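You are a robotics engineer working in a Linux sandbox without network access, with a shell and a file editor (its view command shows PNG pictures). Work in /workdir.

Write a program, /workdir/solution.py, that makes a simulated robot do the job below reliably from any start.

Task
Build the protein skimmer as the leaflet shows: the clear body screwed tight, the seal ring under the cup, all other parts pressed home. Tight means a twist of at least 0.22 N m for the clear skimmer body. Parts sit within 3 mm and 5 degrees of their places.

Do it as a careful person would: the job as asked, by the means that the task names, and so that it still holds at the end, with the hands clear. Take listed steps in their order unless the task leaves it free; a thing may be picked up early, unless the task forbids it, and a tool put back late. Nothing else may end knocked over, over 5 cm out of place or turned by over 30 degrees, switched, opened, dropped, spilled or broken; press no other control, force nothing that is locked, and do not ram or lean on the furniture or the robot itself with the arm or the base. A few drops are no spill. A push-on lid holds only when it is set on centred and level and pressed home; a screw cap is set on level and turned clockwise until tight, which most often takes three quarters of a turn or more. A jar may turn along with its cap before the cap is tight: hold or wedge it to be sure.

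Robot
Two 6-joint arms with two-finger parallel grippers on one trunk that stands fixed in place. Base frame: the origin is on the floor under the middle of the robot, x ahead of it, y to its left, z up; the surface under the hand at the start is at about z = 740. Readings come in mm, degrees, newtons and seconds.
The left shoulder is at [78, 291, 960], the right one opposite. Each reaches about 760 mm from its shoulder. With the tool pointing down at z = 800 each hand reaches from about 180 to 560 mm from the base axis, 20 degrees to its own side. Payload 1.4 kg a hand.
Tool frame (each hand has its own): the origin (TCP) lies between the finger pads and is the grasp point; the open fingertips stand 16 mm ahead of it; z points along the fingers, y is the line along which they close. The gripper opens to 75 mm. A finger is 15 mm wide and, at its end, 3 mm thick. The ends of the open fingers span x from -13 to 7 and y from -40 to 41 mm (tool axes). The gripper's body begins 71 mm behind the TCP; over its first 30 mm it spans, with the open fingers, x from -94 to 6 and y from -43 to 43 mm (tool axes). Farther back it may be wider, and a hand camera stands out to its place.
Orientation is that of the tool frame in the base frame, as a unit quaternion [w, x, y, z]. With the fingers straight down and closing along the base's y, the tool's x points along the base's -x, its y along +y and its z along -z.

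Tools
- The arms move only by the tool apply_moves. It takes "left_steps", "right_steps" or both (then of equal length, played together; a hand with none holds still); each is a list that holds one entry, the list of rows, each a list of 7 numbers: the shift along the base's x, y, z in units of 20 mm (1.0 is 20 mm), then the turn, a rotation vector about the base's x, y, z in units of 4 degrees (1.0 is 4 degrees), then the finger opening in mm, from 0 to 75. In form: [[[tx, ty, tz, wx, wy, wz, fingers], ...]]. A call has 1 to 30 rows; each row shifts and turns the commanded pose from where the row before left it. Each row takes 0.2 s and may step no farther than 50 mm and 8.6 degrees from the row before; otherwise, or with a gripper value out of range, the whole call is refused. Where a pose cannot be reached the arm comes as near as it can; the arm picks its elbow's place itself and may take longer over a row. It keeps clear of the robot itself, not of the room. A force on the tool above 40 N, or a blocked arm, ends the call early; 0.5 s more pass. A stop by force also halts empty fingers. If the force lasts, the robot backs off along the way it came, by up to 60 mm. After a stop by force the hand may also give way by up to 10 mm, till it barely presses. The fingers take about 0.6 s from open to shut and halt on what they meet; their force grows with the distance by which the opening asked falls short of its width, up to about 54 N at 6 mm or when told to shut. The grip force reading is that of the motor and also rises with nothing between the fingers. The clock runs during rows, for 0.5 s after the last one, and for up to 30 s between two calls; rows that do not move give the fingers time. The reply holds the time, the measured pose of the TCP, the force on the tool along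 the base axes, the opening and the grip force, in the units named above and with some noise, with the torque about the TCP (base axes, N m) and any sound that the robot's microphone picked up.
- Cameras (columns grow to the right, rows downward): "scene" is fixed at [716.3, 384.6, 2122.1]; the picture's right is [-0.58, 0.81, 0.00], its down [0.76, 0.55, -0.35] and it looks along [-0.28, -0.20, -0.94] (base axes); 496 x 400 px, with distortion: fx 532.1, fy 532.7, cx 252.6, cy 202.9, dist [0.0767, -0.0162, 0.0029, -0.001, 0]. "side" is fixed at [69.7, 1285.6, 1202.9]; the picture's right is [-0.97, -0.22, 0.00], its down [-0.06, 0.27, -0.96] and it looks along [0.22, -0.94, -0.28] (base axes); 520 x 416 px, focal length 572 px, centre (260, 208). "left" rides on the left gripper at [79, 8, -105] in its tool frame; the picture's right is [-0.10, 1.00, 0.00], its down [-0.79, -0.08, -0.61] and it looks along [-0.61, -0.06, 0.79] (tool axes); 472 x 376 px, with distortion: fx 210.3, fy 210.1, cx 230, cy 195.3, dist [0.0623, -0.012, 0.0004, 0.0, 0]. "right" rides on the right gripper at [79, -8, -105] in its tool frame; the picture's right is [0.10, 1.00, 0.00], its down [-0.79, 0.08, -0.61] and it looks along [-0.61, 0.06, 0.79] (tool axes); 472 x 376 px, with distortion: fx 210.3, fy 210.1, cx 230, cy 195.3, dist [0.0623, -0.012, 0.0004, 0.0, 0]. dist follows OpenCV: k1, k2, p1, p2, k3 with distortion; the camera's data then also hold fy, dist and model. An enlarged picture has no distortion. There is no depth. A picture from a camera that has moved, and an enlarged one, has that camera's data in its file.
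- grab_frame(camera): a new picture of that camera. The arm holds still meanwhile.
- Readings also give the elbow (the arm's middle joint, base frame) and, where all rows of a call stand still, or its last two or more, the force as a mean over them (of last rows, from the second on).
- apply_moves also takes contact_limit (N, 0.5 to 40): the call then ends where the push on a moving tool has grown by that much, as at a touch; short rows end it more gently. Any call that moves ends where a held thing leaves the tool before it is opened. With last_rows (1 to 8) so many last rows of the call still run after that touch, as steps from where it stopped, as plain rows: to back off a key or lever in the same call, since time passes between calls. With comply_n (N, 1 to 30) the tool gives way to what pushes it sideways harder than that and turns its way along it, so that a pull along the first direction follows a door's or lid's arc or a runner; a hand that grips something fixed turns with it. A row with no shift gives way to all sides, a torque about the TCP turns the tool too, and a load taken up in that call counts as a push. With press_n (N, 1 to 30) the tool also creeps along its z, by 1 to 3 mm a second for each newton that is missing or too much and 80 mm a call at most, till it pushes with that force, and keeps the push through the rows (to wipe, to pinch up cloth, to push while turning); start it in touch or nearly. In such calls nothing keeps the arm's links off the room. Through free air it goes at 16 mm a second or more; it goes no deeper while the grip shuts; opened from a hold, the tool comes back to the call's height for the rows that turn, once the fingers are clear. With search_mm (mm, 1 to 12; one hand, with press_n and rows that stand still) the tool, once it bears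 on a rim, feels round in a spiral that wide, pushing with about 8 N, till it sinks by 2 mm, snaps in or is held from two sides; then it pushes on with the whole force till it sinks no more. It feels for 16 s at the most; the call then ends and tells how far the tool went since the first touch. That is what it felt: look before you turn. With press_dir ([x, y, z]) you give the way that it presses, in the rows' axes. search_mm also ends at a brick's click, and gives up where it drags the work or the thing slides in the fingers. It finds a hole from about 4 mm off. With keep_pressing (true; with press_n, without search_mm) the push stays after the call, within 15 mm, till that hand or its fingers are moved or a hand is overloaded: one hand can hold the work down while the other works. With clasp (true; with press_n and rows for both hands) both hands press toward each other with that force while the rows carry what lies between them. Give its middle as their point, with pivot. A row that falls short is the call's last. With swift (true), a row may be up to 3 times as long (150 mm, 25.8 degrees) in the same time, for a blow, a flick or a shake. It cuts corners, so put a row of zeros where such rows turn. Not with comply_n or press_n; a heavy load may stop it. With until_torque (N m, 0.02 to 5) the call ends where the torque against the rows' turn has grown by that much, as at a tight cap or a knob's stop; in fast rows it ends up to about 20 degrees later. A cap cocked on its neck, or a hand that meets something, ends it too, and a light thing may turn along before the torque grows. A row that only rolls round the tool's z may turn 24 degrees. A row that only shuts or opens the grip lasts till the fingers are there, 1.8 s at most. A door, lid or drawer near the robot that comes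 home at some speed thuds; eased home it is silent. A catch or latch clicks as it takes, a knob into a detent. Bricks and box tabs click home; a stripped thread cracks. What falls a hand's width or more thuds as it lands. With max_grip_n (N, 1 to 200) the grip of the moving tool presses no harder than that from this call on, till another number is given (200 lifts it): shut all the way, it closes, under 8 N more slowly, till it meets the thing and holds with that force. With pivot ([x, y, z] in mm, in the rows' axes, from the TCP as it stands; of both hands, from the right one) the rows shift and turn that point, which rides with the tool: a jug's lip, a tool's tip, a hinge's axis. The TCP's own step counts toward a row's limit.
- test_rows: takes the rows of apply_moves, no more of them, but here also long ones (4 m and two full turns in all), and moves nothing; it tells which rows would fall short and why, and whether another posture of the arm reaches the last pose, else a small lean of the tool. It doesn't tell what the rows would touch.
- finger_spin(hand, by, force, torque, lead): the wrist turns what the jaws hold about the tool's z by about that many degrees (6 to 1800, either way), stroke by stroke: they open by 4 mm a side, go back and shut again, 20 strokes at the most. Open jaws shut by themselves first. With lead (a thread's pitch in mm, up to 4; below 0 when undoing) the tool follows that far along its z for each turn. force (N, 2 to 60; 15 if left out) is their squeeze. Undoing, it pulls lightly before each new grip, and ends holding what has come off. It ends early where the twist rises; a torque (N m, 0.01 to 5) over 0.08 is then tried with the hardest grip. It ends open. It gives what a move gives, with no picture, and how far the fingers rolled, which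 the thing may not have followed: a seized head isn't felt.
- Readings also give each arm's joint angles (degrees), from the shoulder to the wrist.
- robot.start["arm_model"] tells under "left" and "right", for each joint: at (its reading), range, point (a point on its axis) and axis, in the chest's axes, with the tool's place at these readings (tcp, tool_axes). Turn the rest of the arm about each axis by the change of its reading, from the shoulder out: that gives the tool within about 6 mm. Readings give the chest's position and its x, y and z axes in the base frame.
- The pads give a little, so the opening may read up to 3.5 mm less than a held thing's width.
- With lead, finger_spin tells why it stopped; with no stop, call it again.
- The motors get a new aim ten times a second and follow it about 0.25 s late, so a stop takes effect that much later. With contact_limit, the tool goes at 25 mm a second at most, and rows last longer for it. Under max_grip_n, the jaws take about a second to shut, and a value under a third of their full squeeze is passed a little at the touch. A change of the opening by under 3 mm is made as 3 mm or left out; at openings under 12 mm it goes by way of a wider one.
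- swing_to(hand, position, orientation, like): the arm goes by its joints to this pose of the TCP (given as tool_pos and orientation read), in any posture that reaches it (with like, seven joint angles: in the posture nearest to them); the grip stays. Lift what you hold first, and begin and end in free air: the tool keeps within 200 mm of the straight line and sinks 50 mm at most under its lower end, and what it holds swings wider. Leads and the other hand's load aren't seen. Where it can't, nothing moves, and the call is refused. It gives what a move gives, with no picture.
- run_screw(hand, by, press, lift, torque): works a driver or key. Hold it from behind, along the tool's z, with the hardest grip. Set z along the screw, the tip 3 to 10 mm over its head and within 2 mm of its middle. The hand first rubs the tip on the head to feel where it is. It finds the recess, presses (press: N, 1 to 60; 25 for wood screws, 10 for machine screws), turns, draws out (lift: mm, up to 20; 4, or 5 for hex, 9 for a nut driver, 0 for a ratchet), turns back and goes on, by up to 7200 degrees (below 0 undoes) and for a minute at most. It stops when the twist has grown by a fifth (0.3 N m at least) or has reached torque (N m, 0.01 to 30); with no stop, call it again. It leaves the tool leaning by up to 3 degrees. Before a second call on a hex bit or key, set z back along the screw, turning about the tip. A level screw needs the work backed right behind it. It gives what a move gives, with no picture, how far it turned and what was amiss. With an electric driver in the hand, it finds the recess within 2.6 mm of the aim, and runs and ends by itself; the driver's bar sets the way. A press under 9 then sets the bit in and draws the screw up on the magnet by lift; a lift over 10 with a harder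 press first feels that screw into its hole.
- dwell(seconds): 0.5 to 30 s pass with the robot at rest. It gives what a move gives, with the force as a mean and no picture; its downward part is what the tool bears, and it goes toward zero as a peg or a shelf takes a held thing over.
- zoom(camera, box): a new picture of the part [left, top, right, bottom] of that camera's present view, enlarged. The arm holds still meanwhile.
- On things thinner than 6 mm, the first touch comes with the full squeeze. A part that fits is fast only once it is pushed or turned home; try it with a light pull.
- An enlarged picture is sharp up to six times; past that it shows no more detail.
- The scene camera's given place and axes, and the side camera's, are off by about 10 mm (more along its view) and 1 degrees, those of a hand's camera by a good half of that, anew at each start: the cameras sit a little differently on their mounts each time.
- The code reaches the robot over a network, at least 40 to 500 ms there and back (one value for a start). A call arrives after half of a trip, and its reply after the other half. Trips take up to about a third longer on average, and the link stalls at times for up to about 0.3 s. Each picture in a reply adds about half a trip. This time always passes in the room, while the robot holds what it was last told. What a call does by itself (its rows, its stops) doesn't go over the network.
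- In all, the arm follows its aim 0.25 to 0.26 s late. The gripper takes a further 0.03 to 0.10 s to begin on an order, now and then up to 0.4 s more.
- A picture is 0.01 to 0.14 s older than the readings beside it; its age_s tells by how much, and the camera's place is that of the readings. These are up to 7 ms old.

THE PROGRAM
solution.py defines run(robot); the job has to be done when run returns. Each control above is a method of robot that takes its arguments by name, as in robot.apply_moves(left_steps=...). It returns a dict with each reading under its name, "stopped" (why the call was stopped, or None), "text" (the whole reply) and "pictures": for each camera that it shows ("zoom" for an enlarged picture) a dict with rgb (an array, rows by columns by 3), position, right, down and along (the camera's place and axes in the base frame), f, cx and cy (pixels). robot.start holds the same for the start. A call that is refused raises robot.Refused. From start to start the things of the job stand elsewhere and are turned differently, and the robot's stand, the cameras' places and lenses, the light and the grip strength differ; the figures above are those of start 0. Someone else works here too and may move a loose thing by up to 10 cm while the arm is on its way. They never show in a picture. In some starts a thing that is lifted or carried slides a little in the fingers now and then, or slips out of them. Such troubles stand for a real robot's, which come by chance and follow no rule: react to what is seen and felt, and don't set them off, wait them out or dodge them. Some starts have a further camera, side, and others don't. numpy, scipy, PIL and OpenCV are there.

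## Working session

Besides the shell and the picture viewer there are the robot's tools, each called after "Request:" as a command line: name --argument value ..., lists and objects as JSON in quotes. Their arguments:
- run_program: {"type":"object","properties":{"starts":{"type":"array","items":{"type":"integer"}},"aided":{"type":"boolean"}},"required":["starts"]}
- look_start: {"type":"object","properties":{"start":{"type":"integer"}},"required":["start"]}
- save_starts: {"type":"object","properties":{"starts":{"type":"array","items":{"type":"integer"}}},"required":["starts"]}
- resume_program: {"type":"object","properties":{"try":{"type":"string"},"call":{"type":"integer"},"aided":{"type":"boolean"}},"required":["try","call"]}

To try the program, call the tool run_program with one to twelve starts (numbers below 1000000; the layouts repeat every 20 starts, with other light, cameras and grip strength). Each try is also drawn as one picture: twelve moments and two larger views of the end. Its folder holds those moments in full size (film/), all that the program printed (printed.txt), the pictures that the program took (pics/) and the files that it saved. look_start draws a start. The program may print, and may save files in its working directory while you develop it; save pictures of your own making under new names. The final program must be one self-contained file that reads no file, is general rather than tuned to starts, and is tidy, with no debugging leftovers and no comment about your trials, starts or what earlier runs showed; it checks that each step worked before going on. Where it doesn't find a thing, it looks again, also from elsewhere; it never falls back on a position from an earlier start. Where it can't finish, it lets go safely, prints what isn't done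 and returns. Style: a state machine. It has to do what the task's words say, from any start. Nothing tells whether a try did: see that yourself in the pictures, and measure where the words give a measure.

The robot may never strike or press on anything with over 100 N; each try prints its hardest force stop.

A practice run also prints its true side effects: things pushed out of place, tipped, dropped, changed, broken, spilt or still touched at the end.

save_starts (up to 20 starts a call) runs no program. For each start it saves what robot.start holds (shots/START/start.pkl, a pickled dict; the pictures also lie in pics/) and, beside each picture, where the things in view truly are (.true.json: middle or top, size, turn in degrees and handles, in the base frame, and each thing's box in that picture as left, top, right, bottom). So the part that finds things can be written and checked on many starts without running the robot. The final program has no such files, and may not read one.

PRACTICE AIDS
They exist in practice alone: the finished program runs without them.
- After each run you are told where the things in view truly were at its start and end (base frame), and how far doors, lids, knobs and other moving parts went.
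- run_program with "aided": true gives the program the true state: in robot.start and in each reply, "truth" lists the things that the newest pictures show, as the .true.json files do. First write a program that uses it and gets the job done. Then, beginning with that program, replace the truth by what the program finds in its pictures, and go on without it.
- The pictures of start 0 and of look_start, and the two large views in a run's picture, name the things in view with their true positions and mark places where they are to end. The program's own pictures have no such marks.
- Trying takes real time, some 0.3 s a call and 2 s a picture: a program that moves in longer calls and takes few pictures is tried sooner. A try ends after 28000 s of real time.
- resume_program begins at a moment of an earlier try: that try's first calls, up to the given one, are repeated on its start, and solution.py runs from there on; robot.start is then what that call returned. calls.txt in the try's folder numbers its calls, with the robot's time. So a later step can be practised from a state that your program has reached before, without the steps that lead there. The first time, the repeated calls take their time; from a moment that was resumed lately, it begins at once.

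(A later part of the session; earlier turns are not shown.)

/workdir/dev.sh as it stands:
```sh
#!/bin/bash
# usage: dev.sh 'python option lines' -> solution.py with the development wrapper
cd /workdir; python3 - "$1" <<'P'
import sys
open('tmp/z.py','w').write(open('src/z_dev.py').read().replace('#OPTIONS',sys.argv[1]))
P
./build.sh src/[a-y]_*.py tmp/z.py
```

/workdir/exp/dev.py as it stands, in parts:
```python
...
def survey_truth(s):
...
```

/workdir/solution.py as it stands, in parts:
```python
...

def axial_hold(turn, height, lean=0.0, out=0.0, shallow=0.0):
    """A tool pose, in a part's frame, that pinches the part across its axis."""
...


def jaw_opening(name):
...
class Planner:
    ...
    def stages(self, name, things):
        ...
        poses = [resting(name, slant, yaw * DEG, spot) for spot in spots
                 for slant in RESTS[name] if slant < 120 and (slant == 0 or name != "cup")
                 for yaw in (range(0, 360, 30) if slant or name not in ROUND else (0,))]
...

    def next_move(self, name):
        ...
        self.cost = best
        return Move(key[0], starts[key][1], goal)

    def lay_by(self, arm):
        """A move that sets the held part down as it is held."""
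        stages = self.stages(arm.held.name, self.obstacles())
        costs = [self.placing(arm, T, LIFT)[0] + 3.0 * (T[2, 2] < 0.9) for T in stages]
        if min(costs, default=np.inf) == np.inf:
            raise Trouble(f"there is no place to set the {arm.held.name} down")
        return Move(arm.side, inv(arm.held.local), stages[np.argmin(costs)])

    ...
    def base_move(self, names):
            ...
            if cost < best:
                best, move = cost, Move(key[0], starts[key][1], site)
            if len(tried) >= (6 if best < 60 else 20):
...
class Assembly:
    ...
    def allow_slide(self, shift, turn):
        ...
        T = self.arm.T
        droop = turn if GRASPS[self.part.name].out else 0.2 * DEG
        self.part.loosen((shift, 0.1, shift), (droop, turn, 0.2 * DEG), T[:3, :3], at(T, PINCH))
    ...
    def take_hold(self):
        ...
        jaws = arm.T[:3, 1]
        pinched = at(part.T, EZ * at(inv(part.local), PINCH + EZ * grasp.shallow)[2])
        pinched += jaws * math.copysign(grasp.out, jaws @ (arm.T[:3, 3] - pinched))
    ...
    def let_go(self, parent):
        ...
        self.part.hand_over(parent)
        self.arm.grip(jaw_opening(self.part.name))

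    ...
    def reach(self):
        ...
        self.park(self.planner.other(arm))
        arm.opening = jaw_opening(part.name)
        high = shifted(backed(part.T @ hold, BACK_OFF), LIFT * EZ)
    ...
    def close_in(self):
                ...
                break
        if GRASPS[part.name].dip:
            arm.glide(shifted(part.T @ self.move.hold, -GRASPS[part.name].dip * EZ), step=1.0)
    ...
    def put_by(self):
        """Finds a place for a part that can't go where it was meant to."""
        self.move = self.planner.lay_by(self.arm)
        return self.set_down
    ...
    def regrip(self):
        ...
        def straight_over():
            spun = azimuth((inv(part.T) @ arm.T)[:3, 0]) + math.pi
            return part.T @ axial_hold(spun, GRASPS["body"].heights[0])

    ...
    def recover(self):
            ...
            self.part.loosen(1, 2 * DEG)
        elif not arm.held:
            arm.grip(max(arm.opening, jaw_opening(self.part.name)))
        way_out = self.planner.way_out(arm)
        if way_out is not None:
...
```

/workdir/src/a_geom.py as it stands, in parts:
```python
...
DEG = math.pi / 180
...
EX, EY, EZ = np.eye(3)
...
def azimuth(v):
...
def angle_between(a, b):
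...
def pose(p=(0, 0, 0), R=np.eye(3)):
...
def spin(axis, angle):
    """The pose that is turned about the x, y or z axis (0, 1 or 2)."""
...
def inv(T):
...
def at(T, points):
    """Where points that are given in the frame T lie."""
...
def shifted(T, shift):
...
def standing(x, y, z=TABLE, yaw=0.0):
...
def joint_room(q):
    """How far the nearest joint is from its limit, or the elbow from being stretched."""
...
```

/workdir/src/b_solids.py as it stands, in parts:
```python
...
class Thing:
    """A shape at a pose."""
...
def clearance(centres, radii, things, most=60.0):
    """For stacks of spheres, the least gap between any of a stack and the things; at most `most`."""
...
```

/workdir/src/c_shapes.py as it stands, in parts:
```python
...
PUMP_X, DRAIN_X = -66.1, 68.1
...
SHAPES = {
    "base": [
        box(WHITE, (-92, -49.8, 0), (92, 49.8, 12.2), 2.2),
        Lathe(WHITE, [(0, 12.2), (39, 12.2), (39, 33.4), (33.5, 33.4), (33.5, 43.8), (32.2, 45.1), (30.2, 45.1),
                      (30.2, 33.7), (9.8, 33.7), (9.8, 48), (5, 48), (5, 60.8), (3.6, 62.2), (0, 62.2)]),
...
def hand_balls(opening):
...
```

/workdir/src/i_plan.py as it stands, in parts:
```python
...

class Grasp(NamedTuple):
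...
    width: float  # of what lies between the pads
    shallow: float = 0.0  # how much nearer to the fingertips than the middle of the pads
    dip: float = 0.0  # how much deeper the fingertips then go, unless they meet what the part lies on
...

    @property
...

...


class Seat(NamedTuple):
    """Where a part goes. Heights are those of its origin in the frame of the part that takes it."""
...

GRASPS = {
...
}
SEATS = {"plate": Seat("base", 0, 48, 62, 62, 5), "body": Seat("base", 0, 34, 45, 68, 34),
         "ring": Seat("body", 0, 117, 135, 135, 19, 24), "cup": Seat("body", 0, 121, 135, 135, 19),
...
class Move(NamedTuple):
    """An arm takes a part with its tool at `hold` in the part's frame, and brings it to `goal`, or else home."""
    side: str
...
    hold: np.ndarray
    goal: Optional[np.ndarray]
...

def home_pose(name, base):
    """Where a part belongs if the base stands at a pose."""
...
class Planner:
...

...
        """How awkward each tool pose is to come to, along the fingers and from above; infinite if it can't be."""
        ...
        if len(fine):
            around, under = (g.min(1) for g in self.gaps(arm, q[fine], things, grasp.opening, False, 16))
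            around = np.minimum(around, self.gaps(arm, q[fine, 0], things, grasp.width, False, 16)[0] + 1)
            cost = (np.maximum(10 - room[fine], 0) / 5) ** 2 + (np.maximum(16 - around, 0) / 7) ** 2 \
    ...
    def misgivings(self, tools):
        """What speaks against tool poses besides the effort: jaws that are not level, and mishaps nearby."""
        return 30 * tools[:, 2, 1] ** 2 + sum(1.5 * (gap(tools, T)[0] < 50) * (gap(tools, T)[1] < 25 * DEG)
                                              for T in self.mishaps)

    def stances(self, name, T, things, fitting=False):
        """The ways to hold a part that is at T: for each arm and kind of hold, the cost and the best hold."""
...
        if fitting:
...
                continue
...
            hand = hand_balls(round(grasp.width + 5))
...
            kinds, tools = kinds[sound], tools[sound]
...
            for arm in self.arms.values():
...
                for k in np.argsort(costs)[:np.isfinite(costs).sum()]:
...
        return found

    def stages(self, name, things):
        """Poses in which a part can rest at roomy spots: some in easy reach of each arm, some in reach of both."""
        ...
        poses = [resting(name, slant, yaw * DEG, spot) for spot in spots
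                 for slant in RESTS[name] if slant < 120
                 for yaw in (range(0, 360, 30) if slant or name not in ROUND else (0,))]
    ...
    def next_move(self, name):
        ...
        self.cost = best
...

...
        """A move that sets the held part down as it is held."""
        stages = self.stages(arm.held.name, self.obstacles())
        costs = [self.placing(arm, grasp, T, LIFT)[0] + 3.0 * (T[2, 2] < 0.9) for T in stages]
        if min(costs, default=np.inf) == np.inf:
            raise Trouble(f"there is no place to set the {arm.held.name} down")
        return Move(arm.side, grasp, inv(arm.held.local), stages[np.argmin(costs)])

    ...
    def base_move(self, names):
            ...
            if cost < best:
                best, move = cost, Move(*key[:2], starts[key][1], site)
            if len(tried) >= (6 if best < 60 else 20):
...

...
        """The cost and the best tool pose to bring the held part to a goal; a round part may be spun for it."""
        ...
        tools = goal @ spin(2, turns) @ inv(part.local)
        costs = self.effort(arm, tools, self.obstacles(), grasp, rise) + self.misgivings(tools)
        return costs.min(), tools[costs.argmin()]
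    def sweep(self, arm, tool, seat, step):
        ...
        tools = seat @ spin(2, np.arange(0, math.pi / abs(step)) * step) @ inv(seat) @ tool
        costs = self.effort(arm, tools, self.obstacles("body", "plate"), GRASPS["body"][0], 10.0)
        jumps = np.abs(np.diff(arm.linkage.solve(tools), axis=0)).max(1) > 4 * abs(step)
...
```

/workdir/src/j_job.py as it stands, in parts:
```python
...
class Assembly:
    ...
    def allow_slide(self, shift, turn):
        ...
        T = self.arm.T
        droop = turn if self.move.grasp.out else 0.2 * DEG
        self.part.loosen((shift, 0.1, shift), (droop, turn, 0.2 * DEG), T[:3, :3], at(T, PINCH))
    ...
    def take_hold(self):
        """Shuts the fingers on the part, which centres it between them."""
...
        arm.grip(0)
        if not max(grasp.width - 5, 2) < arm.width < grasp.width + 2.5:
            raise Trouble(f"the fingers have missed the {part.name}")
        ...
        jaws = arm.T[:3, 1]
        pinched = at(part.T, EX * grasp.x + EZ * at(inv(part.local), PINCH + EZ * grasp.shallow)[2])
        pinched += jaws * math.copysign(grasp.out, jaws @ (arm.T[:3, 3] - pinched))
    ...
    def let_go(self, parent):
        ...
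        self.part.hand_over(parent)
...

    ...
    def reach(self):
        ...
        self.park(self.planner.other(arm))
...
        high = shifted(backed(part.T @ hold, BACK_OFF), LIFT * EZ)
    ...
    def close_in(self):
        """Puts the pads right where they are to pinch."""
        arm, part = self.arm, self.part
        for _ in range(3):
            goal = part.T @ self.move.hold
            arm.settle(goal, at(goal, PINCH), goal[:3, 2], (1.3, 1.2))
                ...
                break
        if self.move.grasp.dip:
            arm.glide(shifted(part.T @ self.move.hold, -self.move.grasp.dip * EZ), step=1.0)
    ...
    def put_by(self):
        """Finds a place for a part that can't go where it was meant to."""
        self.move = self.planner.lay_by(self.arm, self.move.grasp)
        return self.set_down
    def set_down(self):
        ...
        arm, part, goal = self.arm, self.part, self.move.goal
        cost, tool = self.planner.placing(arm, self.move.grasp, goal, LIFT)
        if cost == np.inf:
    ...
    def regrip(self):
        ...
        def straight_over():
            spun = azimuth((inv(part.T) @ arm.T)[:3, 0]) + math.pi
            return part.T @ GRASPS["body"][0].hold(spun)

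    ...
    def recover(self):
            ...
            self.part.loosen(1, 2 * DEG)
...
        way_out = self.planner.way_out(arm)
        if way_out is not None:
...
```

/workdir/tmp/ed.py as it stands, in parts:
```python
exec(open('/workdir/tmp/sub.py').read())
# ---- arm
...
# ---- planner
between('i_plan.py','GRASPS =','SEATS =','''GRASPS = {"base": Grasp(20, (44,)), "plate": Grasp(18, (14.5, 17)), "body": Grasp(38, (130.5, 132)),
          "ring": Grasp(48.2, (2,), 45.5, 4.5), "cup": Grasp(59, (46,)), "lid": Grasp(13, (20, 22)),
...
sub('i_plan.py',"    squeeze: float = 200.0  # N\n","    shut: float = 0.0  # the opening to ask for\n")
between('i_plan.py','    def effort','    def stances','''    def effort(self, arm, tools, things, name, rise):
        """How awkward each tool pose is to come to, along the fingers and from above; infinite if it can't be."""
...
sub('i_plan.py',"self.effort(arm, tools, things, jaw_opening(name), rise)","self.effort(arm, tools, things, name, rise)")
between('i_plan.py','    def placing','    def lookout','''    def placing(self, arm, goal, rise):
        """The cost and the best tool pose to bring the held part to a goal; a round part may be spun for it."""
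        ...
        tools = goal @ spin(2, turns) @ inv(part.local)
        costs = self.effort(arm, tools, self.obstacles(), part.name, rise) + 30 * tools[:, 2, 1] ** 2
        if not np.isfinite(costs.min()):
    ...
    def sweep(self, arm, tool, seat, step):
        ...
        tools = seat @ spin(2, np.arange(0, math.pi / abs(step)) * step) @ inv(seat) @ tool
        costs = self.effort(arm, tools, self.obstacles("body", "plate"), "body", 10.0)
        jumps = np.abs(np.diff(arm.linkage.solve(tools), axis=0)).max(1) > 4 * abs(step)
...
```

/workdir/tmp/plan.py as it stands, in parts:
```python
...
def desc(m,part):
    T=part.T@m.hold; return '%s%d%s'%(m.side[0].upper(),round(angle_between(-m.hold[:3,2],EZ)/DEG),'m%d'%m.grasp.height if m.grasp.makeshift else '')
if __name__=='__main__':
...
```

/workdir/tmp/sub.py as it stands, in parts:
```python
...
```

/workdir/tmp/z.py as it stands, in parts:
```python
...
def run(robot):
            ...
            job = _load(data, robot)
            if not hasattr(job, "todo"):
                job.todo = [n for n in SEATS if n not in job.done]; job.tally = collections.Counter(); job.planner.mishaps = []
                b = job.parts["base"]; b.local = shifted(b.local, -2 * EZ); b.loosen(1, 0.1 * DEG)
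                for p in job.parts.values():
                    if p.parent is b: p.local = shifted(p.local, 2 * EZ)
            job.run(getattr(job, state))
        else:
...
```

View /workdir/tmp/a.png

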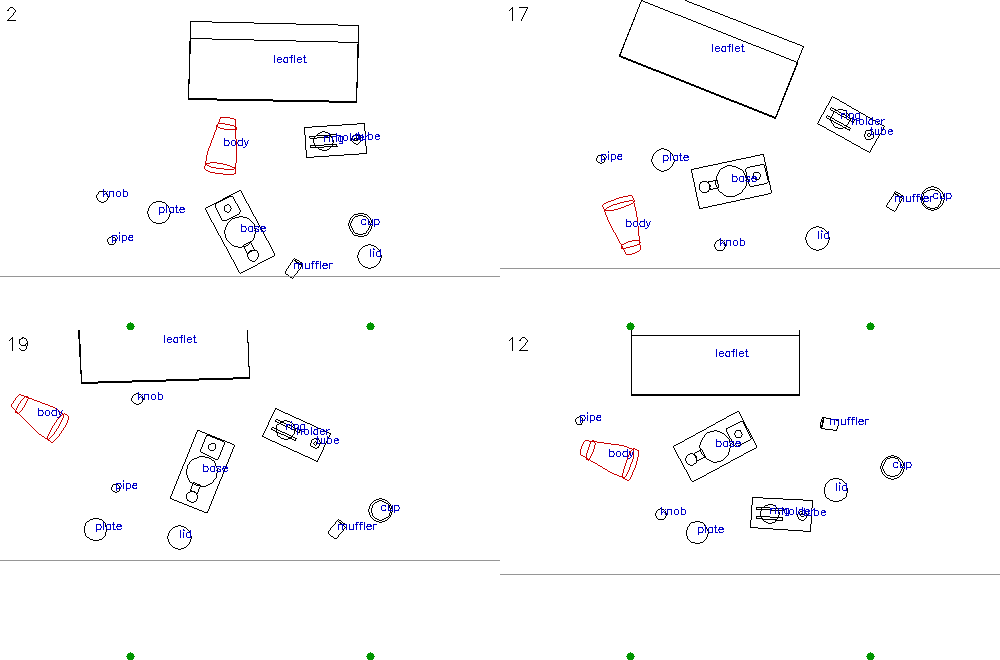

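```bash
cd /workdir && cat > tmp/e.py <<'E'
exec(open('/workdir/tmp/sub.py').read())
between('i_plan.py','class Grasp','class Seat','''class Grasp(NamedTuple):
    """Where a part can be pinched."""
    height: float  # on its axis
    width: float  # of what lies between the pads
    shallow: float = 0.0  # how much nearer to the fingertips than the middle of the pads
    dip: float = 0.0  # how much deeper the fingertips then go, unless they meet what the part lies on
    out: float = 0.0  # how far off the axis, for a part that is taken by its wall
    x: float = 0.0  # where that axis is in the part
    makeshift: bool = False  # good only for moving the part about on the table

    @property
    def opening(self):
        return min(75.0, self.width + 17)

    def hold(self, turn, lean=0.0, sign=1):
        """The tool's pose in the part's frame."""
        pinch = pose(self.x * EX + self.height * EZ) @ spin(2, turn) @ pose(np.multiply.outer(sign * self.out, EY))
        return pinch @ spin(1, math.pi - lean) @ pose(-PINCH - EZ * self.shallow)


''')
between('i_plan.py','GRASPS = ','SEATS = ','''GRASPS = {
    "base": [Grasp(44, 20), Grasp(37, 28, x=DRAIN_X, makeshift=True), Grasp(60, 18, x=PUMP_X, makeshift=True)],
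    "plate": [Grasp(14.5, 18), Grasp(17, 18)],
    "body": [Grasp(130.5, 38), Grasp(132, 38), Grasp(102, 39, makeshift=True), Grasp(70, 60, makeshift=True)],
    "ring": [Grasp(2, 4.2, shallow=9, dip=4.5, out=22)],
    "cup": [Grasp(46, 59)],
    "lid": [Grasp(20, 13), Grasp(22, 13)],
    "pipe": [Grasp(98, 20)],
    "knob": [Grasp(14, 28), Grasp(18, 28)],
    "tube": [Grasp(80, 7.8, shallow=5, dip=1.5)],
    "muffler": [Grasp(27, 26)],
}
''')
sub('i_plan.py','''    side: str
    hold''','''    side: str
    grasp: Grasp
    hold''')
between('i_plan.py','def axial_hold','def home_pose','')
sub('i_plan.py','def effort(self, arm, tools, things, name, rise):','def effort(self, arm, tools, things, grasp, rise):')
sub('i_plan.py','things, jaw_opening(name), False','things, grasp.opening, False')
sub('i_plan.py','things, GRASPS[name].width, False','things, grasp.width, False')
between('i_plan.py','    def stances(self','    def stages(self','''    def stances(self, name, T, things, fitting=False):
        """The ways to hold a part that is at T: for each arm and kind of hold, the cost and the best hold."""
        found, rise, leans = {}, LIFT, range(-170, 181, 10)
        if fitting:
            seat = SEATS[name]
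            T, rise = shifted(T, seat.drop * EZ), seat.clear - seat.home + HOVER
            leans = [0] if name == "body" else range(-50, 51, 10)
        for rank, grasp in enumerate(GRASPS[name]):
            if fitting and grasp.makeshift:
                continue
            kinds = np.array(list(itertools.product(leans, (1, -1) if grasp.out else (1,), range(0, 360, 15))))
            tools = (upright(T) if name in ROUND else T) @ grasp.hold(kinds[:, 2] * DEG, kinds[:, 0] * DEG, kinds[:, 1])
            sound = (tools[:, 2, 2] < (0.2 if name == "body" else -0.6 * (T[2, 2] > 0.9))) & (np.abs(tools[:, 2, 1]) < 0.3)
            hand = hand_balls(round(grasp.width + 5))
            sound[sound] = clearance(at(tools[sound], hand[:, :3]), hand[:, 3], [Thing(SHAPES[name], T)], 2) > 1.2
            kinds, tools = kinds[sound], tools[sound]
            steep = np.arccos(-tools[:, 2, 2].clip(-1, 1)) / ((22 if fitting else 45) * DEG)
            extra = steep ** 2 + self.misgivings(tools) + 0.2 * rank + 1.5 * grasp.makeshift
            for arm in self.arms.values():
                costs = self.effort(arm, tools, things, grasp, rise) + extra
                for k in np.argsort(costs)[:np.isfinite(costs).sum()]:
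                    kind = (arm.side, grasp, *kinds[k, :2 if name in ROUND else 3])
                    found.setdefault(kind, (costs[k], inv(T) @ tools[k]))
        return found

''')
sub('i_plan.py',' if slant < 120 and (slant == 0 or name != "cup")',' if slant < 120')
sub('i_plan.py','return Move(key[0], starts[key][1], goal)','return Move(*key[:2], starts[key][1], goal)')
sub('i_plan.py','Move(key[0], starts[key][1], site)','Move(*key[:2], starts[key][1], site)')
sub('i_plan.py','def lay_by(self, arm):','def lay_by(self, arm, grasp):')
sub('i_plan.py','self.placing(arm, T, LIFT)','self.placing(arm, grasp, T, LIFT)')
sub('i_plan.py','Move(arm.side, inv(arm.held.local)','Move(arm.side, grasp, inv(arm.held.local)')
sub('i_plan.py','def placing(self, arm, goal, rise):','def placing(self, arm, grasp, goal, rise):')
sub('i_plan.py','self.obstacles(), part.name, rise)','self.obstacles(), grasp, rise)')
sub('i_plan.py','self.obstacles("body", "plate"), "body", 10.0)','self.obstacles("body", "plate"), GRASPS["body"][0], 10.0)')
J='j_job.py'
sub(J,'GRASPS[self.part.name].out','self.move.grasp.out')
sub(J,'''        arm, part = self.arm, self.part
        grasp = GRASPS[part.name]
''','''        arm, part, grasp = self.arm, self.part, self.move.grasp
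''')
sub(J,'pinched = at(part.T, EZ * at(','pinched = at(part.T, EX * grasp.x + EZ * at(')
sub(J,'self.arm.grip(jaw_opening(self.part.name))','self.arm.grip(self.move.grasp.opening)')
sub(J,'arm.opening = jaw_opening(part.name)','arm.opening = self.move.grasp.opening')
sub(J,'GRASPS[part.name].dip','self.move.grasp.dip',0)
sub(J,'lay_by(self.arm)','lay_by(self.arm, self.move.grasp)')
sub(J,'placing(arm, ','placing(arm, self.move.grasp, ',0)
sub(J,'axial_hold(spun, GRASPS["body"].heights[0])','GRASPS["body"][0].hold(spun)')
sub(J,'''        elif not arm.held:
            arm.grip(max(arm.opening, jaw_opening(self.part.name)))
''','''        elif self.move and not arm.held:
            arm.grip(max(arm.opening, self.move.grasp.opening))
''')
sub('z_dev.py','''            if not hasattr(job, "todo"):
                job.todo = [n for n in SEATS if n not in job.done]; job.tally = collections.Counter(); job.planner.mishaps = []
                b = job.parts["base"]; b.local = shifted(b.local, -2 * EZ); b.loosen(1, 0.1 * DEG)
                for p in job.parts.values():
                    if p.parent is b: p.local = shifted(p.local, 2 * EZ)
''','')
sub('/workdir/tmp/plan.py',"return '%s%d'%(m.side[0].upper(),round(angle_between(-m.hold[:3,2],EZ)/DEG))","return '%s%d%s'%(m.side[0].upper(),round(angle_between(-m.hold[:3,2],EZ)/DEG),'m%d'%m.grasp.height if m.grasp.makeshift else '')")
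E
python3 tmp/e.py; export OMP_NUM_THREADS=1; (python3 tmp/plan.py 2 4 12 18 0 > tmp/p0.txt &  python3 tmp/plan.py 7 9 17 19 1 > tmp/p1.txt; wait); cat tmp/p0.txt tmp/p1.txt | sort -n
```

```text
0 10s edge 144 cost 24 5s plate:[5]L0 body:[11]L70>L0 ring:[4]R0 cup:[3]R10 lid:[5]R20 pipe:[4]L10 knob:[6]L0 tube:[3]R10 muffler:[15]R90>R50>L10
1 11s edge 248 cost 30 R0->(360,-20,119) 5s plate:[7]L20 body:[10]R70>R0 ring:[5]R10 cup:[3]R10 lid:[5]R20 pipe:[5]L10 knob:[8]L30 tube:[3]R0 muffler:[16]R90>R50>R0
2 12s edge 184 cost 26 5s plate:[5]L0 body:[20]L110m70>L60>L0 ring:[5]R10 cup:[3]R10 lid:[5]R20 pipe:[3]L10 knob:[6]L0 tube:[5]R20 muffler:[9]R50>R10
4 10s edge 316 cost 34 R0->(390,-80,90) 4s plate:[6]R0 body:[9]R60>R0 ring:[5]R10 cup:[7]R40 lid:[8]R40 pipe:[4]L10 knob:[6]L0 tube:[4]R10 muffler:[15]R90>R50>R0
7 13s edge 256 cost 30 R10->(330,-140,90) 4s plate:[6]R0 body:[15]L110>L60>R0 ring:[4]R0 cup:[3]R10 lid:[4]R10 pipe:[7]L40 knob:[7]R0 tube:[3]R0 muffler:[9]R50>R0
9 13s edge 160 cost 29 5s plate:[5]L0 body:[16]L110>R60>R0 ring:[4]R0 cup:[3]R10 lid:[5]R10 pipe:[6]L30 knob:[10]R10 tube:[3]R0 muffler:[9]R50>R0
12 12s edge 264 cost 100 L0m37->(465,100,-105) 4s plate:[5]L0 body:[19]L100>L60>L0 ring:[5]L10 cup:[7]R40 lid:[8]R0>L20 pipe:[8]L40>L10 knob:[6]L10 tube:[7]L30 muffler:FAIL
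17 18s edge 204 cost 74 L0->(315,-40,180) 12s plate:[5]L0 body:FAIL ring:[5]R0 cup:[3]R10 lid:[4]R10 pipe:[4]L10 knob:[6]R10 tube:[4]R0 muffler:[15]R90>R50>R10
18 11s edge 300 cost 40 L10->(450,100,105) 4s plate:[5]L0 body:[10]L60>L0 ring:[8]R10>L10 cup:[7]R40 lid:[5]L20 pipe:[4]L10 knob:[8]L30 tube:[5]R20 muffler:[16]R90>R50
19 16s edge 300 cost 84 L10->(375,-40,90) 10s plate:[6]L0 body:FAIL ring:[8]R30 cup:[3]R10 lid:[5]L20 pipe:[4]L10 knob:[10]L40 tube:[5]R20 muffler:[15]R90>R50>R0
```

```bash
cd /workdir && cat > tmp/e.py <<'E'
exec(open('/workdir/tmp/plan.py').read().split("if __name__")[0])
for s in (17,19):
    parts,arms,P=setup(s); b=parts['body']; arm=arms['left']; things=P.obstacles('body')
    print(s,[(k[0],k[1].height,int(k[2]),round(v[0],1)) for k,v in P.stances('body',b.T,things).items()])
    for g in GRASPS['body'][1:]+[Grasp(50,72)]:
        out=[]
        for lean in range(-170,181,10):
          best=None
          for turn in range(0,360,15):
            T=upright(b.T)@g.hold(turn*DEG,lean*DEG)
            if T[2,2]>-0.2 or abs(T[2,1])>.55: continue
            hand=hand_balls(round(g.width+5)); own=clearance(at(T,hand[:,:3]),hand[:,3],[b],9)
            q=arm.linkage.solve(np.array([T,backed(T,45),shifted(T,40*EZ)])); room=joint_room(q).min()/DEG
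            a,u=P.gaps(arm,q,things,g.opening,False); r=(min(room-2.5,own-1.2,a.min()-2.5,u.min()-.3),lean,turn,room,own,a.min(),u.min(),q[0]/DEG)
            if best is None or r[0]>best[0]: best=r
          if best: out.append(best)
        for r in sorted(out,key=lambda r:-r[0])[:3]: print('  ',g.height,'lean %d turn %d room %.0f own %.1f around %.0f under %.0f'%r[1:7],r[7].round())
E
python3 tmp/e.py
```

```text
17 []
   132 lean -110 turn 150 room 29 own -2.9 around 15 under -0 [-11.  35. 123.  48.  19. -40.]
   132 lean -100 turn 180 room 30 own -2.4 around -5 under 14 [  1.  15. 145.  22.  -0. -15.]
   132 lean 110 turn 330 room -10 own 3.2 around 5 under -1 [-25.  26. 138.  46.  13. 128.]
   102 lean -100 turn 150 room 34 own -1.2 around 19 under 5 [-13.  31. 124.  42.  25. -38.]
   102 lean -110 turn 150 room 26 own -4.3 around 44 under 5 [ -9.  38. 116.  51.  20. -38.]
   102 lean -90 turn 150 room 42 own -0.1 around -3 under 4 [-17.  25. 133.  33.  30. -39.]
   70 lean -90 turn 150 room 41 own -0.1 around 27 under 5 [-13.  28. 126.  35.  31. -35.]
   70 lean -100 turn 150 room 32 own -1.6 around 49 under 6 [-10.  34. 117.  46.  26. -35.]
   70 lean -80 turn 150 room 40 own 1.0 around -1 under 4 [-17.  23. 135.  24.  36. -34.]
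   50 lean -110 turn 195 room 35 own 1.3 around 28 under 17 [ 13.  33. 114.  43. -15.   1.]
   50 lean -100 turn 150 room 30 own 1.2 around 49 under 9 [ -8.  36. 112.  48.  26. -34.]
   50 lean -80 turn 150 room 44 own 1.2 around 18 under 8 [-15.  24. 131.  24.  36. -31.]
19 []
   132 lean 140 turn 330 room -2 own -1.8 around 49 under -2 [ 26.  85.  25.  22.   4. -46.]
   132 lean 150 turn 330 room 11 own -4.4 around 60 under -2 [ 23.  76.  48.   0.  14. -47.]
   132 lean 80 turn 345 room -6 own 3.2 around 43 under -0 [ 31.  88.  14.  89. -22. -24.]
   102 lean 140 turn 330 room 12 own -0.4 around 60 under 3 [ 24.  71.  51.   9.   6. -47.]
   102 lean 150 turn 345 room 11 own -1.9 around 60 under 9 [ 19.  73.  49.   9.  22. -38.]
   102 lean 80 turn 345 room -6 own -1.7 around 43 under 4 [ 30.  88.  14.  89. -23. -25.]
   70 lean 130 turn 330 room 11 own 0.8 around 59 under 4 [ 24.  69.  51.  18.  -2. -47.]
   70 lean 140 turn 345 room 9 own -0.3 around 51 under 12 [ 19.  70.  48.  21.  16. -40.]
   70 lean 150 turn 345 room 18 own -2.1 around 46 under 12 [ 17.  65.  63.   3.  24. -39.]
   50 lean 120 turn 330 room 5 own 1.4 around 60 under 8 [ 26.  73.  40.  33. -10. -46.]
   50 lean 130 turn 330 room 16 own 1.3 around 40 under 7 [ 23.  64.  61.  14.  -1. -48.]
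   50 lean 140 turn 345 room 15 own 1.2 around 34 under 15 [ 18.  65.  58.  17.  17. -42.]
```

```bash
cd /workdir && cat > tmp/e.py <<'E'
exec(open('/workdir/tmp/sub.py').read())
sub('i_plan.py','Grasp(102, 39, makeshift=True), Grasp(70, 60, makeshift=True)]','Grasp(102, 44, makeshift=True), Grasp(72, 66, makeshift=True)]')
sub('i_plan.py','''            sound = (tools[:, 2, 2] < (0.2 if name == "body" else -0.6 * (T[2, 2] > 0.9))) & (np.abs(tools[:, 2, 1]) < 0.3)
''','''            sound = (tools[:, 2, 2] < (0.2 if name == "body" else -0.4)) & (np.abs(tools[:, 2, 1]) < 0.72)
''')
sub('j_job.py','max(grasp.width - 5, 2) < arm.width','0.8 * grasp.width - 1.5 < arm.width')
sub('i_plan.py','return 30 * tools[:, 2, 1] ** 2 +','return 20 * tools[:, 2, 1] ** 2 +')
E
python3 tmp/e.py; export OMP_NUM_THREADS=1; (python3 tmp/plan.py 2 4 12 18 0 > tmp/p0.txt &  python3 tmp/plan.py 7 9 17 19 1 > tmp/p1.txt; wait); cat tmp/p0.txt tmp/p1.txt | sort -n
```

```text
0 12s edge 144 cost 23 5s plate:[5]L0 body:[11]L70>L0 ring:[4]R0 cup:[3]R10 lid:[5]R20 pipe:[4]L10 knob:[6]L0 tube:[3]R10 muffler:[15]R90>R50>L10
1 15s edge 248 cost 30 R0->(360,-20,119) 5s plate:[7]L20 body:[10]R70>R0 ring:[5]R10 cup:[3]R10 lid:[5]R20 pipe:[5]L10 knob:[8]L30 tube:[3]R0 muffler:[16]R90>R50>R0
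2 17s edge 184 cost 26 6s plate:[5]L0 body:[19]L120m102>L60>L0 ring:[5]R10 cup:[3]R10 lid:[5]R20 pipe:[3]L10 knob:[6]L0 tube:[5]R20 muffler:[9]R50>R10
4 13s edge 316 cost 34 R0->(390,-80,90) 4s plate:[6]R0 body:[9]R60>R0 ring:[5]R10 cup:[7]R40 lid:[8]R40 pipe:[4]L10 knob:[6]L0 tube:[4]R10 muffler:[15]R90>R50>R0
7 18s edge 256 cost 30 R10->(330,-140,90) 5s plate:[6]R0 body:[15]L110>L60>R0 ring:[4]R0 cup:[3]R10 lid:[4]R10 pipe:[7]L40 knob:[7]R0 tube:[3]R0 muffler:[9]R50>R0
9 19s edge 160 cost 29 5s plate:[5]L0 body:[16]L110>R60>R0 ring:[4]R0 cup:[3]R10 lid:[5]R10 pipe:[6]L30 knob:[10]R10 tube:[3]R0 muffler:[9]R50>R0
12 17s edge 264 cost 100 L0m37->(465,100,-105) 4s plate:[5]L0 body:[19]L100>L60>L0 ring:[5]L10 cup:[7]R40 lid:[8]R0>L20 pipe:[8]L40>L10 knob:[6]L10 tube:[7]L30 muffler:FAIL
17 19s edge 204 cost 26 L0->(315,-40,180) 5s plate:[5]L0 body:[19]L100m72>L60>R0 ring:[5]R0 cup:[3]R10 lid:[4]R10 pipe:[4]L10 knob:[6]R10 tube:[4]R0 muffler:[15]R90>R50>R10
18 15s edge 300 cost 40 L10->(450,100,105) 4s plate:[5]L0 body:[10]L60>L0 ring:[8]R10>L10 cup:[7]R40 lid:[5]L20 pipe:[4]L10 knob:[8]L30 tube:[5]R20 muffler:[16]R90>R50
19 18s edge 300 cost 39 L10->(375,-40,90) 4s plate:[6]L0 body:[23]L140m72>R60>R0 ring:[8]R30 cup:[3]R10 lid:[5]L20 pipe:[4]L10 knob:[10]L40 tube:[5]R20 muffler:[15]R90>R50>R0
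```

```bash
cd /workdir && cat > tmp/e.py <<'E'
exec(open('/workdir/tmp/plan.py').read().split("if __name__")[0])
parts,arms,P=setup(12); b=parts['muffler']; arm=arms['right']; things=P.obstacles('muffler')
print(b.middle,azimuth(b.axis)/DEG,[(k[0],k[1].height,int(k[2]),round(v[0],1)) for k,v in P.stances('muffler',b.T,things).items()])
print([t for t in survey_truth(12).values() if 'muffler' in t['name']][0]['centre'])
g=GRASPS['muffler'][0]; out=[]
for lean in range(-170,181,10):
  for turn in range(0,360,5):
    T=upright(b.T)@g.hold(turn*DEG,lean*DEG)
    if T[2,2]>-0.2: continue
    q=arm.linkage.solve(np.array([T,backed(T,45),shifted(T,40*EZ)])); room=joint_room(q).min()/DEG
    a,u=P.gaps(arm,q,things,g.opening,False); out.append((min(room-2.5,a.min()-2.5,u.min()-.3),lean,turn,room,a.min(),u.min(),q[0]/DEG))
for r in sorted(out,key=lambda r:-r[0])[:6]: print('lean %d turn %d room %.0f around %.0f under %.1f'%r[1:6],r[6].round())
site=standing(465,100,yaw=-105*DEG)
built=[Thing(SHAPES[n],home_pose(n,site)) for n in ['base',*SEATS] if n!='muffler']
print([(k[0],int(k[2]),round(v[0],1)) for k,v in P.stances('muffler',home_pose('muffler',site),built+[TRUNK,parts['leaflet']],True).items()])
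E
python3 tmp/e.py
```

```text
[ 639.21 -198.64  753.  ] 78.51503994174752 []
[628.0, -197.0, 753.0]
lean -100 turn 170 room 4 around 39 under 0.5 [  4.  75.  38.  54.   7. 106.]
lean -110 turn 170 room 8 around 27 under 0.2 [  2.  73.  45.  47.  18. 103.]
lean -120 turn 170 room 10 around 7 under 0.0 [ -1.  74.  48.  42.  28. 102.]
lean -90 turn 165 room 8 around 54 under -0.7 [  8.  70.  46.  49.  -5. 109.]
lean 120 turn 350 room 5 around 17 under -1.1 [  7.  72.  41.  46.  26. -70.]
lean -120 turn 175 room 1 around 12 under 1.9 [ -1.  82.  30.  56.  29. 102.]
[('left', -10, np.float64(1.1)), ('left', 10, np.float64(1.3)), ('left', 0, np.float64(1.7)), ('left', -20, np.float64(1.7)), ('left', 30, np.float64(2.7)), ('left', -30, np.float64(2.8)), ('left', 20, np.float64(3.2)), ('left', 40, np.float64(4.1)), ('left', -40, np.float64(4.2)), ('left', 50, np.float64(5.9)), ('left', -50, np.float64(6.0))]
```

```bash
cd /workdir && python3 - <<'E'
exec(open('/workdir/tmp/sub.py').read())
sub('i_plan.py','"muffler": [Grasp(27, 26)]','"muffler": [Grasp(27, 26), Grasp(21, 26, shallow=3.5, makeshift=True)]')
E
export OMP_NUM_THREADS=1; python3 tmp/plan.py 12; ./dev.sh ''
```

```text
12 21s edge 264 cost 53 L0m37->(465,100,-105) 5s plate:[5]L0 body:[19]L100>L60>L0 ring:[5]L10 cup:[7]R40 lid:[8]R0>L20 pipe:[8]L40>L10 knob:[6]L10 tube:[7]L30 muffler:[21]R110m21>R50>L10
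```

Request:
run_program --starts '[1,12,19]' --aided true

```text
start 1: the program ran to its end; ended at 647 s after 491 calls; force stops 0; side effects: none; picture: runs/027_start1/film.png
truly, at the start (base frame, mm): skimmer base middle [383.0, -9.0, 773.0], turned -7.0 degrees; black seal ring middle [417.0, -209.0, 761.0], turned -72.0 degrees; red bubble plate middle [576.0, 88.0, 750.0], turned -79.0 degrees; clear skimmer body middle [412.0, 182.0, 773.0], turned -146.0 degrees; collection cup middle [380.0, -505.0, 771.0], turned 154.0 degrees; red cup lid middle [327.0, -407.0, 753.0], turned 31.0 degrees; grey drain pipe middle [575.0, 273.0, 797.0], turned -126.0 degrees; red level knob middle [567.0, -20.0, 754.0], turned 66.0 degrees; blue air tube middle [443.0, -287.0, 800.0], turned -72.0 degrees; white air muffler middle [304.0, -115.0, 753.0], turned 115.0 degrees; skimmer parts holder middle [427.0, -237.0, 754.0], turned -72.0 degrees
truly, at the end (base frame, mm): skimmer base middle [319.0, 26.0, 773.0], turned 84.0 degrees; black seal ring middle [318.0, 26.0, 904.0], turned -33.0 degrees; red bubble plate middle [319.0, 26.0, 798.0], turned -116.0 degrees; clear skimmer body middle [319.0, 26.0, 842.0], turned -26.0 degrees; collection cup middle [380.0, -505.0, 771.0], turned 154.0 degrees; red cup lid middle [327.0, -407.0, 753.0], turned 31.0 degrees; grey drain pipe middle [575.0, 273.0, 797.0], turned -126.0 degrees; red level knob middle [567.0, -20.0, 754.0], turned 66.0 degrees; blue air tube middle [443.0, -287.0, 800.0], turned -72.0 degrees; white air muffler middle [304.0, -115.0, 753.0], turned 115.0 degrees
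[343] release: the base is not where it was
[421] release: the ring does not sit as it should
[435] choose: there is no way to bring the ring home
[446] choose: there is no way to bring the ring home
[457] choose: there is no way to bring the ring home
[468] choose: there is no way to bring the ring home
[479] choose: there is no way to bring the ring home
[490] choose: there is no way to bring the ring home
[491] Not fitted: ring, cup, lid, pipe, knob, tube, muffler
wall 727 cpu 67 calls 491

start 12: the program ran to its end; ended at 739 s after 508 calls; force stops 0; side effects: none; picture: runs/027_start12/film.png
truly, at the start (base frame, mm): skimmer base middle [568.0, 85.0, 773.0], turned 119.0 degrees; black seal ring middle [404.0, -51.0, 761.0], turned -92.0 degrees; red bubble plate middle [355.0, 128.0, 750.0], turned -14.0 degrees; clear skimmer body middle [541.0, 351.0, 773.0], turned 72.0 degrees; collection cup middle [523.0, -355.0, 771.0], turned 70.0 degrees; red cup lid middle [465.0, -215.0, 753.0], turned 98.0 degrees; grey drain pipe middle [628.0, 423.0, 797.0], turned -68.0 degrees; red level knob middle [399.0, 218.0, 754.0], turned 53.0 degrees; blue air tube middle [401.0, -133.0, 800.0], turned -92.0 degrees; white air muffler middle [628.0, -197.0, 753.0], turned 80.0 degrees; skimmer parts holder middle [403.0, -81.0, 754.0], turned -92.0 degrees
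truly, at the end (base frame, mm): skimmer base middle [449.0, 105.0, 773.0], turned 80.0 degrees; black seal ring middle [404.0, -51.0, 761.0], turned -92.0 degrees; red bubble plate middle [449.0, 105.0, 798.0], turned -24.0 degrees; clear skimmer body middle [449.0, 105.0, 843.0], turned -98.0 degrees; collection cup middle [523.0, -355.0, 771.0], turned 70.0 degrees; red cup lid middle [465.0, -215.0, 753.0], turned 98.0 degrees; grey drain pipe middle [628.0, 423.0, 797.0], turned -68.0 degrees; red level knob middle [399.0, 218.0, 754.0], turned 53.0 degrees; blue air tube middle [401.0, -133.0, 800.0], turned -92.0 degrees; white air muffler middle [628.0, -197.0, 753.0], turned 80.0 degrees
[151] reach: the body is not where it was
[411] screw: the body does not get tight
[434] screw: the body does not get tight
[456] screw: the body does not get tight
[482] screw: the body does not get tight
[505] screw: the body does not get tight
[508] Not fitted: body, ring, cup, lid, pipe, knob, tube, muffler
wall 729 cpu 81 calls 508

start 19: the program ran to its end; ended at 415 s after 298 calls; force stops 0; side effects: none; picture: runs/027_start19/film.png
truly, at the start (base frame, mm): skimmer base middle [525.0, 129.0, 773.0], turned 158.0 degrees; black seal ring middle [629.0, -82.0, 761.0], turned -115.0 degrees; red bubble plate middle [381.0, 397.0, 750.0], turned 115.0 degrees; clear skimmer body middle [669.0, 542.0, 773.0], turned 58.0 degrees; collection cup middle [425.0, -319.0, 771.0], turned -98.0 degrees; red cup lid middle [361.0, 186.0, 753.0], turned 16.0 degrees; grey drain pipe middle [484.0, 346.0, 797.0], turned -91.0 degrees; red level knob middle [708.0, 290.0, 754.0], turned -37.0 degrees; blue air tube middle [595.0, -156.0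, 800.0], turned -115.0 degrees; white air muffler middle [379.0, -210.0, 753.0], turned -42.0 degrees
truly, at the end (base frame, mm): skimmer base middle [372.0, 31.0, 773.0], turned 87.0 degrees; black seal ring middle [629.0, -82.0, 761.0], turned -115.0 degrees; red bubble plate middle [372.0, 31.0, 798.0], turned 48.0 degrees; clear skimmer body middle [638.0, 491.0, 771.0], turned -21.0 degrees; collection cup middle [425.0, -319.0, 771.0], turned -98.0 degrees; red cup lid middle [361.0, 186.0, 753.0], turned 16.0 degrees; grey drain pipe middle [484.0, 346.0, 797.0], turned -91.0 degrees; red level knob middle [708.0, 290.0, 754.0], turned -37.0 degrees; blue air tube middle [595.0, -156.0, 800.0], turned -115.0 degrees; white air muffler middle [379.0, -210.0, 753.0], turned -42.0 degrees
[123] reach: the body is not where it was
[149] close_in: the body is not where it was
[192] grasp: the fingers have missed the body
[218] grasp: the fingers have missed the body
[242] close_in: the body is not where it was
[269] grasp: the fingers have missed the body
[295] grasp: the fingers have missed the body
[298] Not fitted: body, ring, cup, lid, pipe, knob, tube, muffler
wall 392 cpu 80 calls 298
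```

```bash
cd /workdir && cat > tr.sh <<'E'
#!/bin/bash
# tr.sh run from to [grep -v pattern]
awk -v a=$2 -v b=$3 '{n=substr($1,2)+0} n>=a&&n<=b' runs/$1/trace.txt | grep -v -E "${4:-zzzz}" | sed -E 's/ +/ /g; s/\[ /[/g; s/ \]/]/g; s/ wall [0-9]+ cpu [0-9]+//; s/ ~ apply//; s/ o look/ o/; s/ o glance/ g/; s/\.00\b//g; s/ t[0-9]+ / /; s/[a-z]+-(; |$)//g; s/\.([],]| )/\1/g; s/\.0([],])/\1/g' | awk '/^\[[0-9]+\] misfit/{printf " m%s", substr($0,index($0,"misfit")+6); next} {printf "%s%s", (NR>1?"\n":""), substr($0,1,200)} END{print ""}'
E
chmod +x tr.sh; ./tr.sh 027_start1 325 346; ./tr.sh 027_start1 395 422
```

```text
[325] l 4 [317.2 28.4 914.9] F [-1.4 1 6] M [-0.05 0 -0.01] w 36.80 55.10  m [1.52 0.57 0.28]
[326] l 30 [313.6 30.8 912.2] F [-2.2 2.1 0] M [0.12 0.18 0] w 36.80 54.70 stopped in row 30 (left hand): the torque grew by the amount asked; th  m [3.84 1.31 0.42]
[327] ~ swing l 0 [313.5 30.7 912.3] F [-1.9 1.1 -0.1] M [0.04 0.16 0.04] w 36.80 55  m [3.73 1.43 0.31]
[327] truth [317, 24, 842] 0 22 [774, 910] base [317, 24, 773] 93 0
[327] == tighten body left [3.73 1.43 0.31]
[328] l 7 [314.3 30.9 910.3] F [-0.7 0.6 14] M [0.15 -0.15 -0.02] w 36.80 54.80  m [4.03 -0.63 0.72]
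[329] l 1 [313.5 30.1 910.2] F [1 -1.2 14.8] M [-0.21 -0.55 0] w 36.80 54.80  m [5.14 -0.69 0.7]
[330] l 1 [313.4 30.2 910.1] F [2.2 -2.8 15.4] M [-0.12 -0.43 0.1] w 36.80 54.60  m [4.79 -0.71 0.59]
[331] l 1 [313.2 30.2 910] F [3.1 -3.6 16.6] M [0.09 -0.07 0.01] w 36.80 55.50  m [5.26 -0.68 0.64]
[332] l 1 [313.1 30.2 909.9] F [2.9 -4.3 15.6] M [0.06 0.03 0.06] w 36.80 55.10  m [5.55 -0.7 0.72]
[333] l 1 [313.4 30.6 909.9] F [1.6 -2.8 16.5] M [0.12 -0.15 0.04] w 36.80 54.60  m [5.58 -0.6 0.91]
[334] l 7 [314.5 31.4 911.7] F [1 -3.3 1.7] M [-0.03 0.02 0.02] w 36.80 54.60  m [3.9 1.32 0.65]
[334] truth [317, 24, 842] 0 12 [774, 909] base [317, 24, 773] 93 0
[334] == screw body left [3.9 1.32 0.65]
[335] l 4 [313 31 910.7] F [-2.7 4.6 5.1] M [-0.3 -0.11 -0.02] w 36.80 54.60  m [5.28 0.23 0.8]
[336] l 23 [314.5 35.7 906.6] F [-0.6 -1.6 7.1] M [0 -0.25 0.66] w 36 51.20  m [5.33 -1.67 1.09]
[337] l 4 [314.8 34.6 907.5] F [-0.1 -0.3 -0.2] M [-0.14 0.05 -0.02] w 36 50.90  m [3.7 -0.7 0.61]
[337] truth [319, 26, 842] 0 -27 [774, 909] base [319, 26, 773] 84 0
[337] == tighten body left [3.7 -0.7 0.61]
[338] l 7 [313.1 34.8 905.6] F [0.6 -0.6 15.3] M [-0.11 -0.02 -0.07] w 36 50.40  m [6.59 -2.69 1.11]
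[339] l 1 [313.8 35.7 905.4] F [1.2 -2.7 16.3] M [0.53 -0.04 0.43] w 36 51.80  m [5.41 -2.83 0.84]
[340] l 7 [315.9 35.5 907.1] F [-4.2 3.5 0] M [-0.35 -0.16 0.05] w 36 51.10  m [2.12 -1.04 0.4]
[340] truth [319, 26, 842] 0 -27 [774, 909] base [319, 26, 773] 84 0
[340] == release body left [2.12 -1.04 0.4]
[341] l 2 [315.4 35.1 907] F [-2.3 3.3 -0.2] M [-0.04 0.06 0.04] w 55.20 0.10  m [2.12 -1.04 0.4]
[342] l 8 [314.4 36.6 950] F [0.8 0.1 -1.4] M [-0.04 0.02 -0.03] w 55.20 0.10  m [2.12 -1.04 0.4]
[343] o left base!missing 0.28/11/332/10.1; body 0.84/1/161/2.8
[343] release: the base is not where it was
[343] truth [319, 26, 842] 0 -27 [774, 909] base [319, 26, 773] 84 0
[343] == recover body left [1.54 0.88 1.18]
[344] l 2 [314.4 36.6 950] F [0.1 -0.1 -1.5] M [-0.06 0.03 0] w 55.20 0.10  m [1.54 0.88 1.18]
[345] l 8 [314.8 39.5 996.2] F [-1.5 2.5 -1.4] M [0 -0.02 0.04] w 55.20 0.10  m [1.54 0.88 1.18]
[345] truth [319, 26, 842] 0 -27 [774, 909] base [319, 26, 773] 84 0
[345] == survey body left [1.54 0.88 1.18]
[346] l 19 [148 521.5 1021.7] F [1.5 1.2 0.1] M [0.01 0.01 -0.06] w 55.20 0.10  m [1.54 0.88 1.18]
[395] r 14 [297.4 38.5 967.8] F [-3.7 -4.6 -2.2] M [0.01 -0.01 -0.02] w 5.20 55.10 
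[396] o right fingers 0.94/0/105/0.3; ring 0.90/0/144/0.3
[397] o right base 0.89/1/271/1.7
[398] l 16 [206.3 96.3 1017.9] F [-0.8 -1.1 2.3] M [0.04 0.02 0.08] w 74.80 0.10 
[399] g left base 0.78/1/80/3.1; body 0.80/0/53/0.7; holder 0.82/0/72/0.7; pipe 0.91/0/36/1.6; ring 0.92/1/58/1.5; tube 0.90/0/29/0.7; muffler 0.99/0/46/0.3; lid 0.93/0/44/0.4; cup 0.73/0/30/0.2; knob
[400] o right base 0.95/0/140/0.3; body 0.82/0/116/0.4; ring 0.88/1/326/0.6
[401] o left base 0.73/5/120/1.5; body 0.88/4/125/1.2; ring 0.88/3/146/1.4
[402] r 8 [298.2 39.8 929.9] F [3 3.7 4.5] M [-0.05 0.02 0.02] w 5.20 55.10  m [1.07 25.21 0.24]
[403] r 8 [298.4 40.4 929.9] F [1.6 1.9 4] M [-0.06 0.02 0.05] w 5.20 54.90  m [0.57 25.36 0.42]
[404] o right base 0.90/3/97/1.8; body 0.82/1/165/0.8; ring 0.87/1/559/0.3
[405] o left body 0.83/5/220/0.7; ring 0.78/1/330/0.4
[406] r 8 [296 41.4 929.7] F [0.5 -0.3 1.5] M [-0.02 0.01 0.06] w 5.20 54.60  m [0.81 24.66 0.23]
[407] r 8 [295.8 42.1 929.5] F [-1.1 -0.9 0.8] M [-0.01 0.01 0.03] w 5.20 54.90  m [1.18 24.44 0.23]
[408] r 8 [296 40.8 929.5] F [2.3 1.9 4.1] M [-0.03 0.03 0.02] w 5.20 55.20  m [1.07 24.56 0.15]
[409] o right base 0.95/0/92/0.3; body 0.79/1/155/0.6; ring 0.88/0/563/0.1
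[410] o left body 0.87/1/212/0.4; ring 0.78/1/331/0.4
[411] r 8 [298.5 41.4 929.9] F [2 0.6 2.8] M [-0.01 0.05 0.04] w 5.20 55  m [1.43 24.81 0.12]
[412] r 8 [297.2 41.4 930] F [2 3 5.4] M [-0.05 0.01 0.02] w 5.20 55  m [0.31 24.81 0.21]
[413] o right base 0.92/0/91/0.1; body 0.83/0/157/0.3; ring 0.88/0/554/0.1
[414] o left body 0.87/1/216/0.3; ring 0.77/1/338/0.3
[414] truth [318, 26, 918] 1 -33 [916, 920] base [319, 26, 773] 84 0
[414] == slip_on ring right [0.27 24.76 0.17]
[415] r 7 [297.1 41.2 929.5] F [-1.4 -2 5.9] M [-0.12 0.03 0.04] w 5.20 54.70  m [0.06 24.33 0.5]
[415] truth [318, 26, 918] 1 -33 [915, 920] base [319, 26, 773] 84 0
[415] == release ring right [0.06 24.33 0.5]
[416] r 2 [296.9 41.5 930.7] F [-0.3 0 1] M [-0.02 0.01 -0.02] w 21.20 0.10  m [0.06 24.33 0.5]
[417] r 8 [294.6 32.3 971.8] F [0.5 0.3 -2.3] M [0.04 -0.02 -0.06] w 21.20 0.20  m [0.06 24.33 0.5]
[418] o right base 0.95/2/188/2.2; body 0.80/0/141/0.5; ring 0.46/9/229/5.4
[419] o left base 0.76/1/146/0.6; body 0.81/1/150/0.5; ring 0.52/9/184/3.1
[420] o right base 0.90/1/113/0.3; body 0.86/1/159/0.9; ring 0.52/1/395/0.4
[421] o left body 0.85/2/228/0.7; ring 0.43/2/376/0.4
[421] release: the ring does not sit as it should
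[421] truth [318, 26, 904] 17 -33 [893, 914] base [319, 26, 773] 84 0
[421] == recover ring right [0.36 8 4.9]
[422] r 2 [294.6 32.3 971.7] F [0.1 -0.3 -1.8] M [0.01 -0.02 0.01] w 21.20 0  m [0.36 8 4.9]
```

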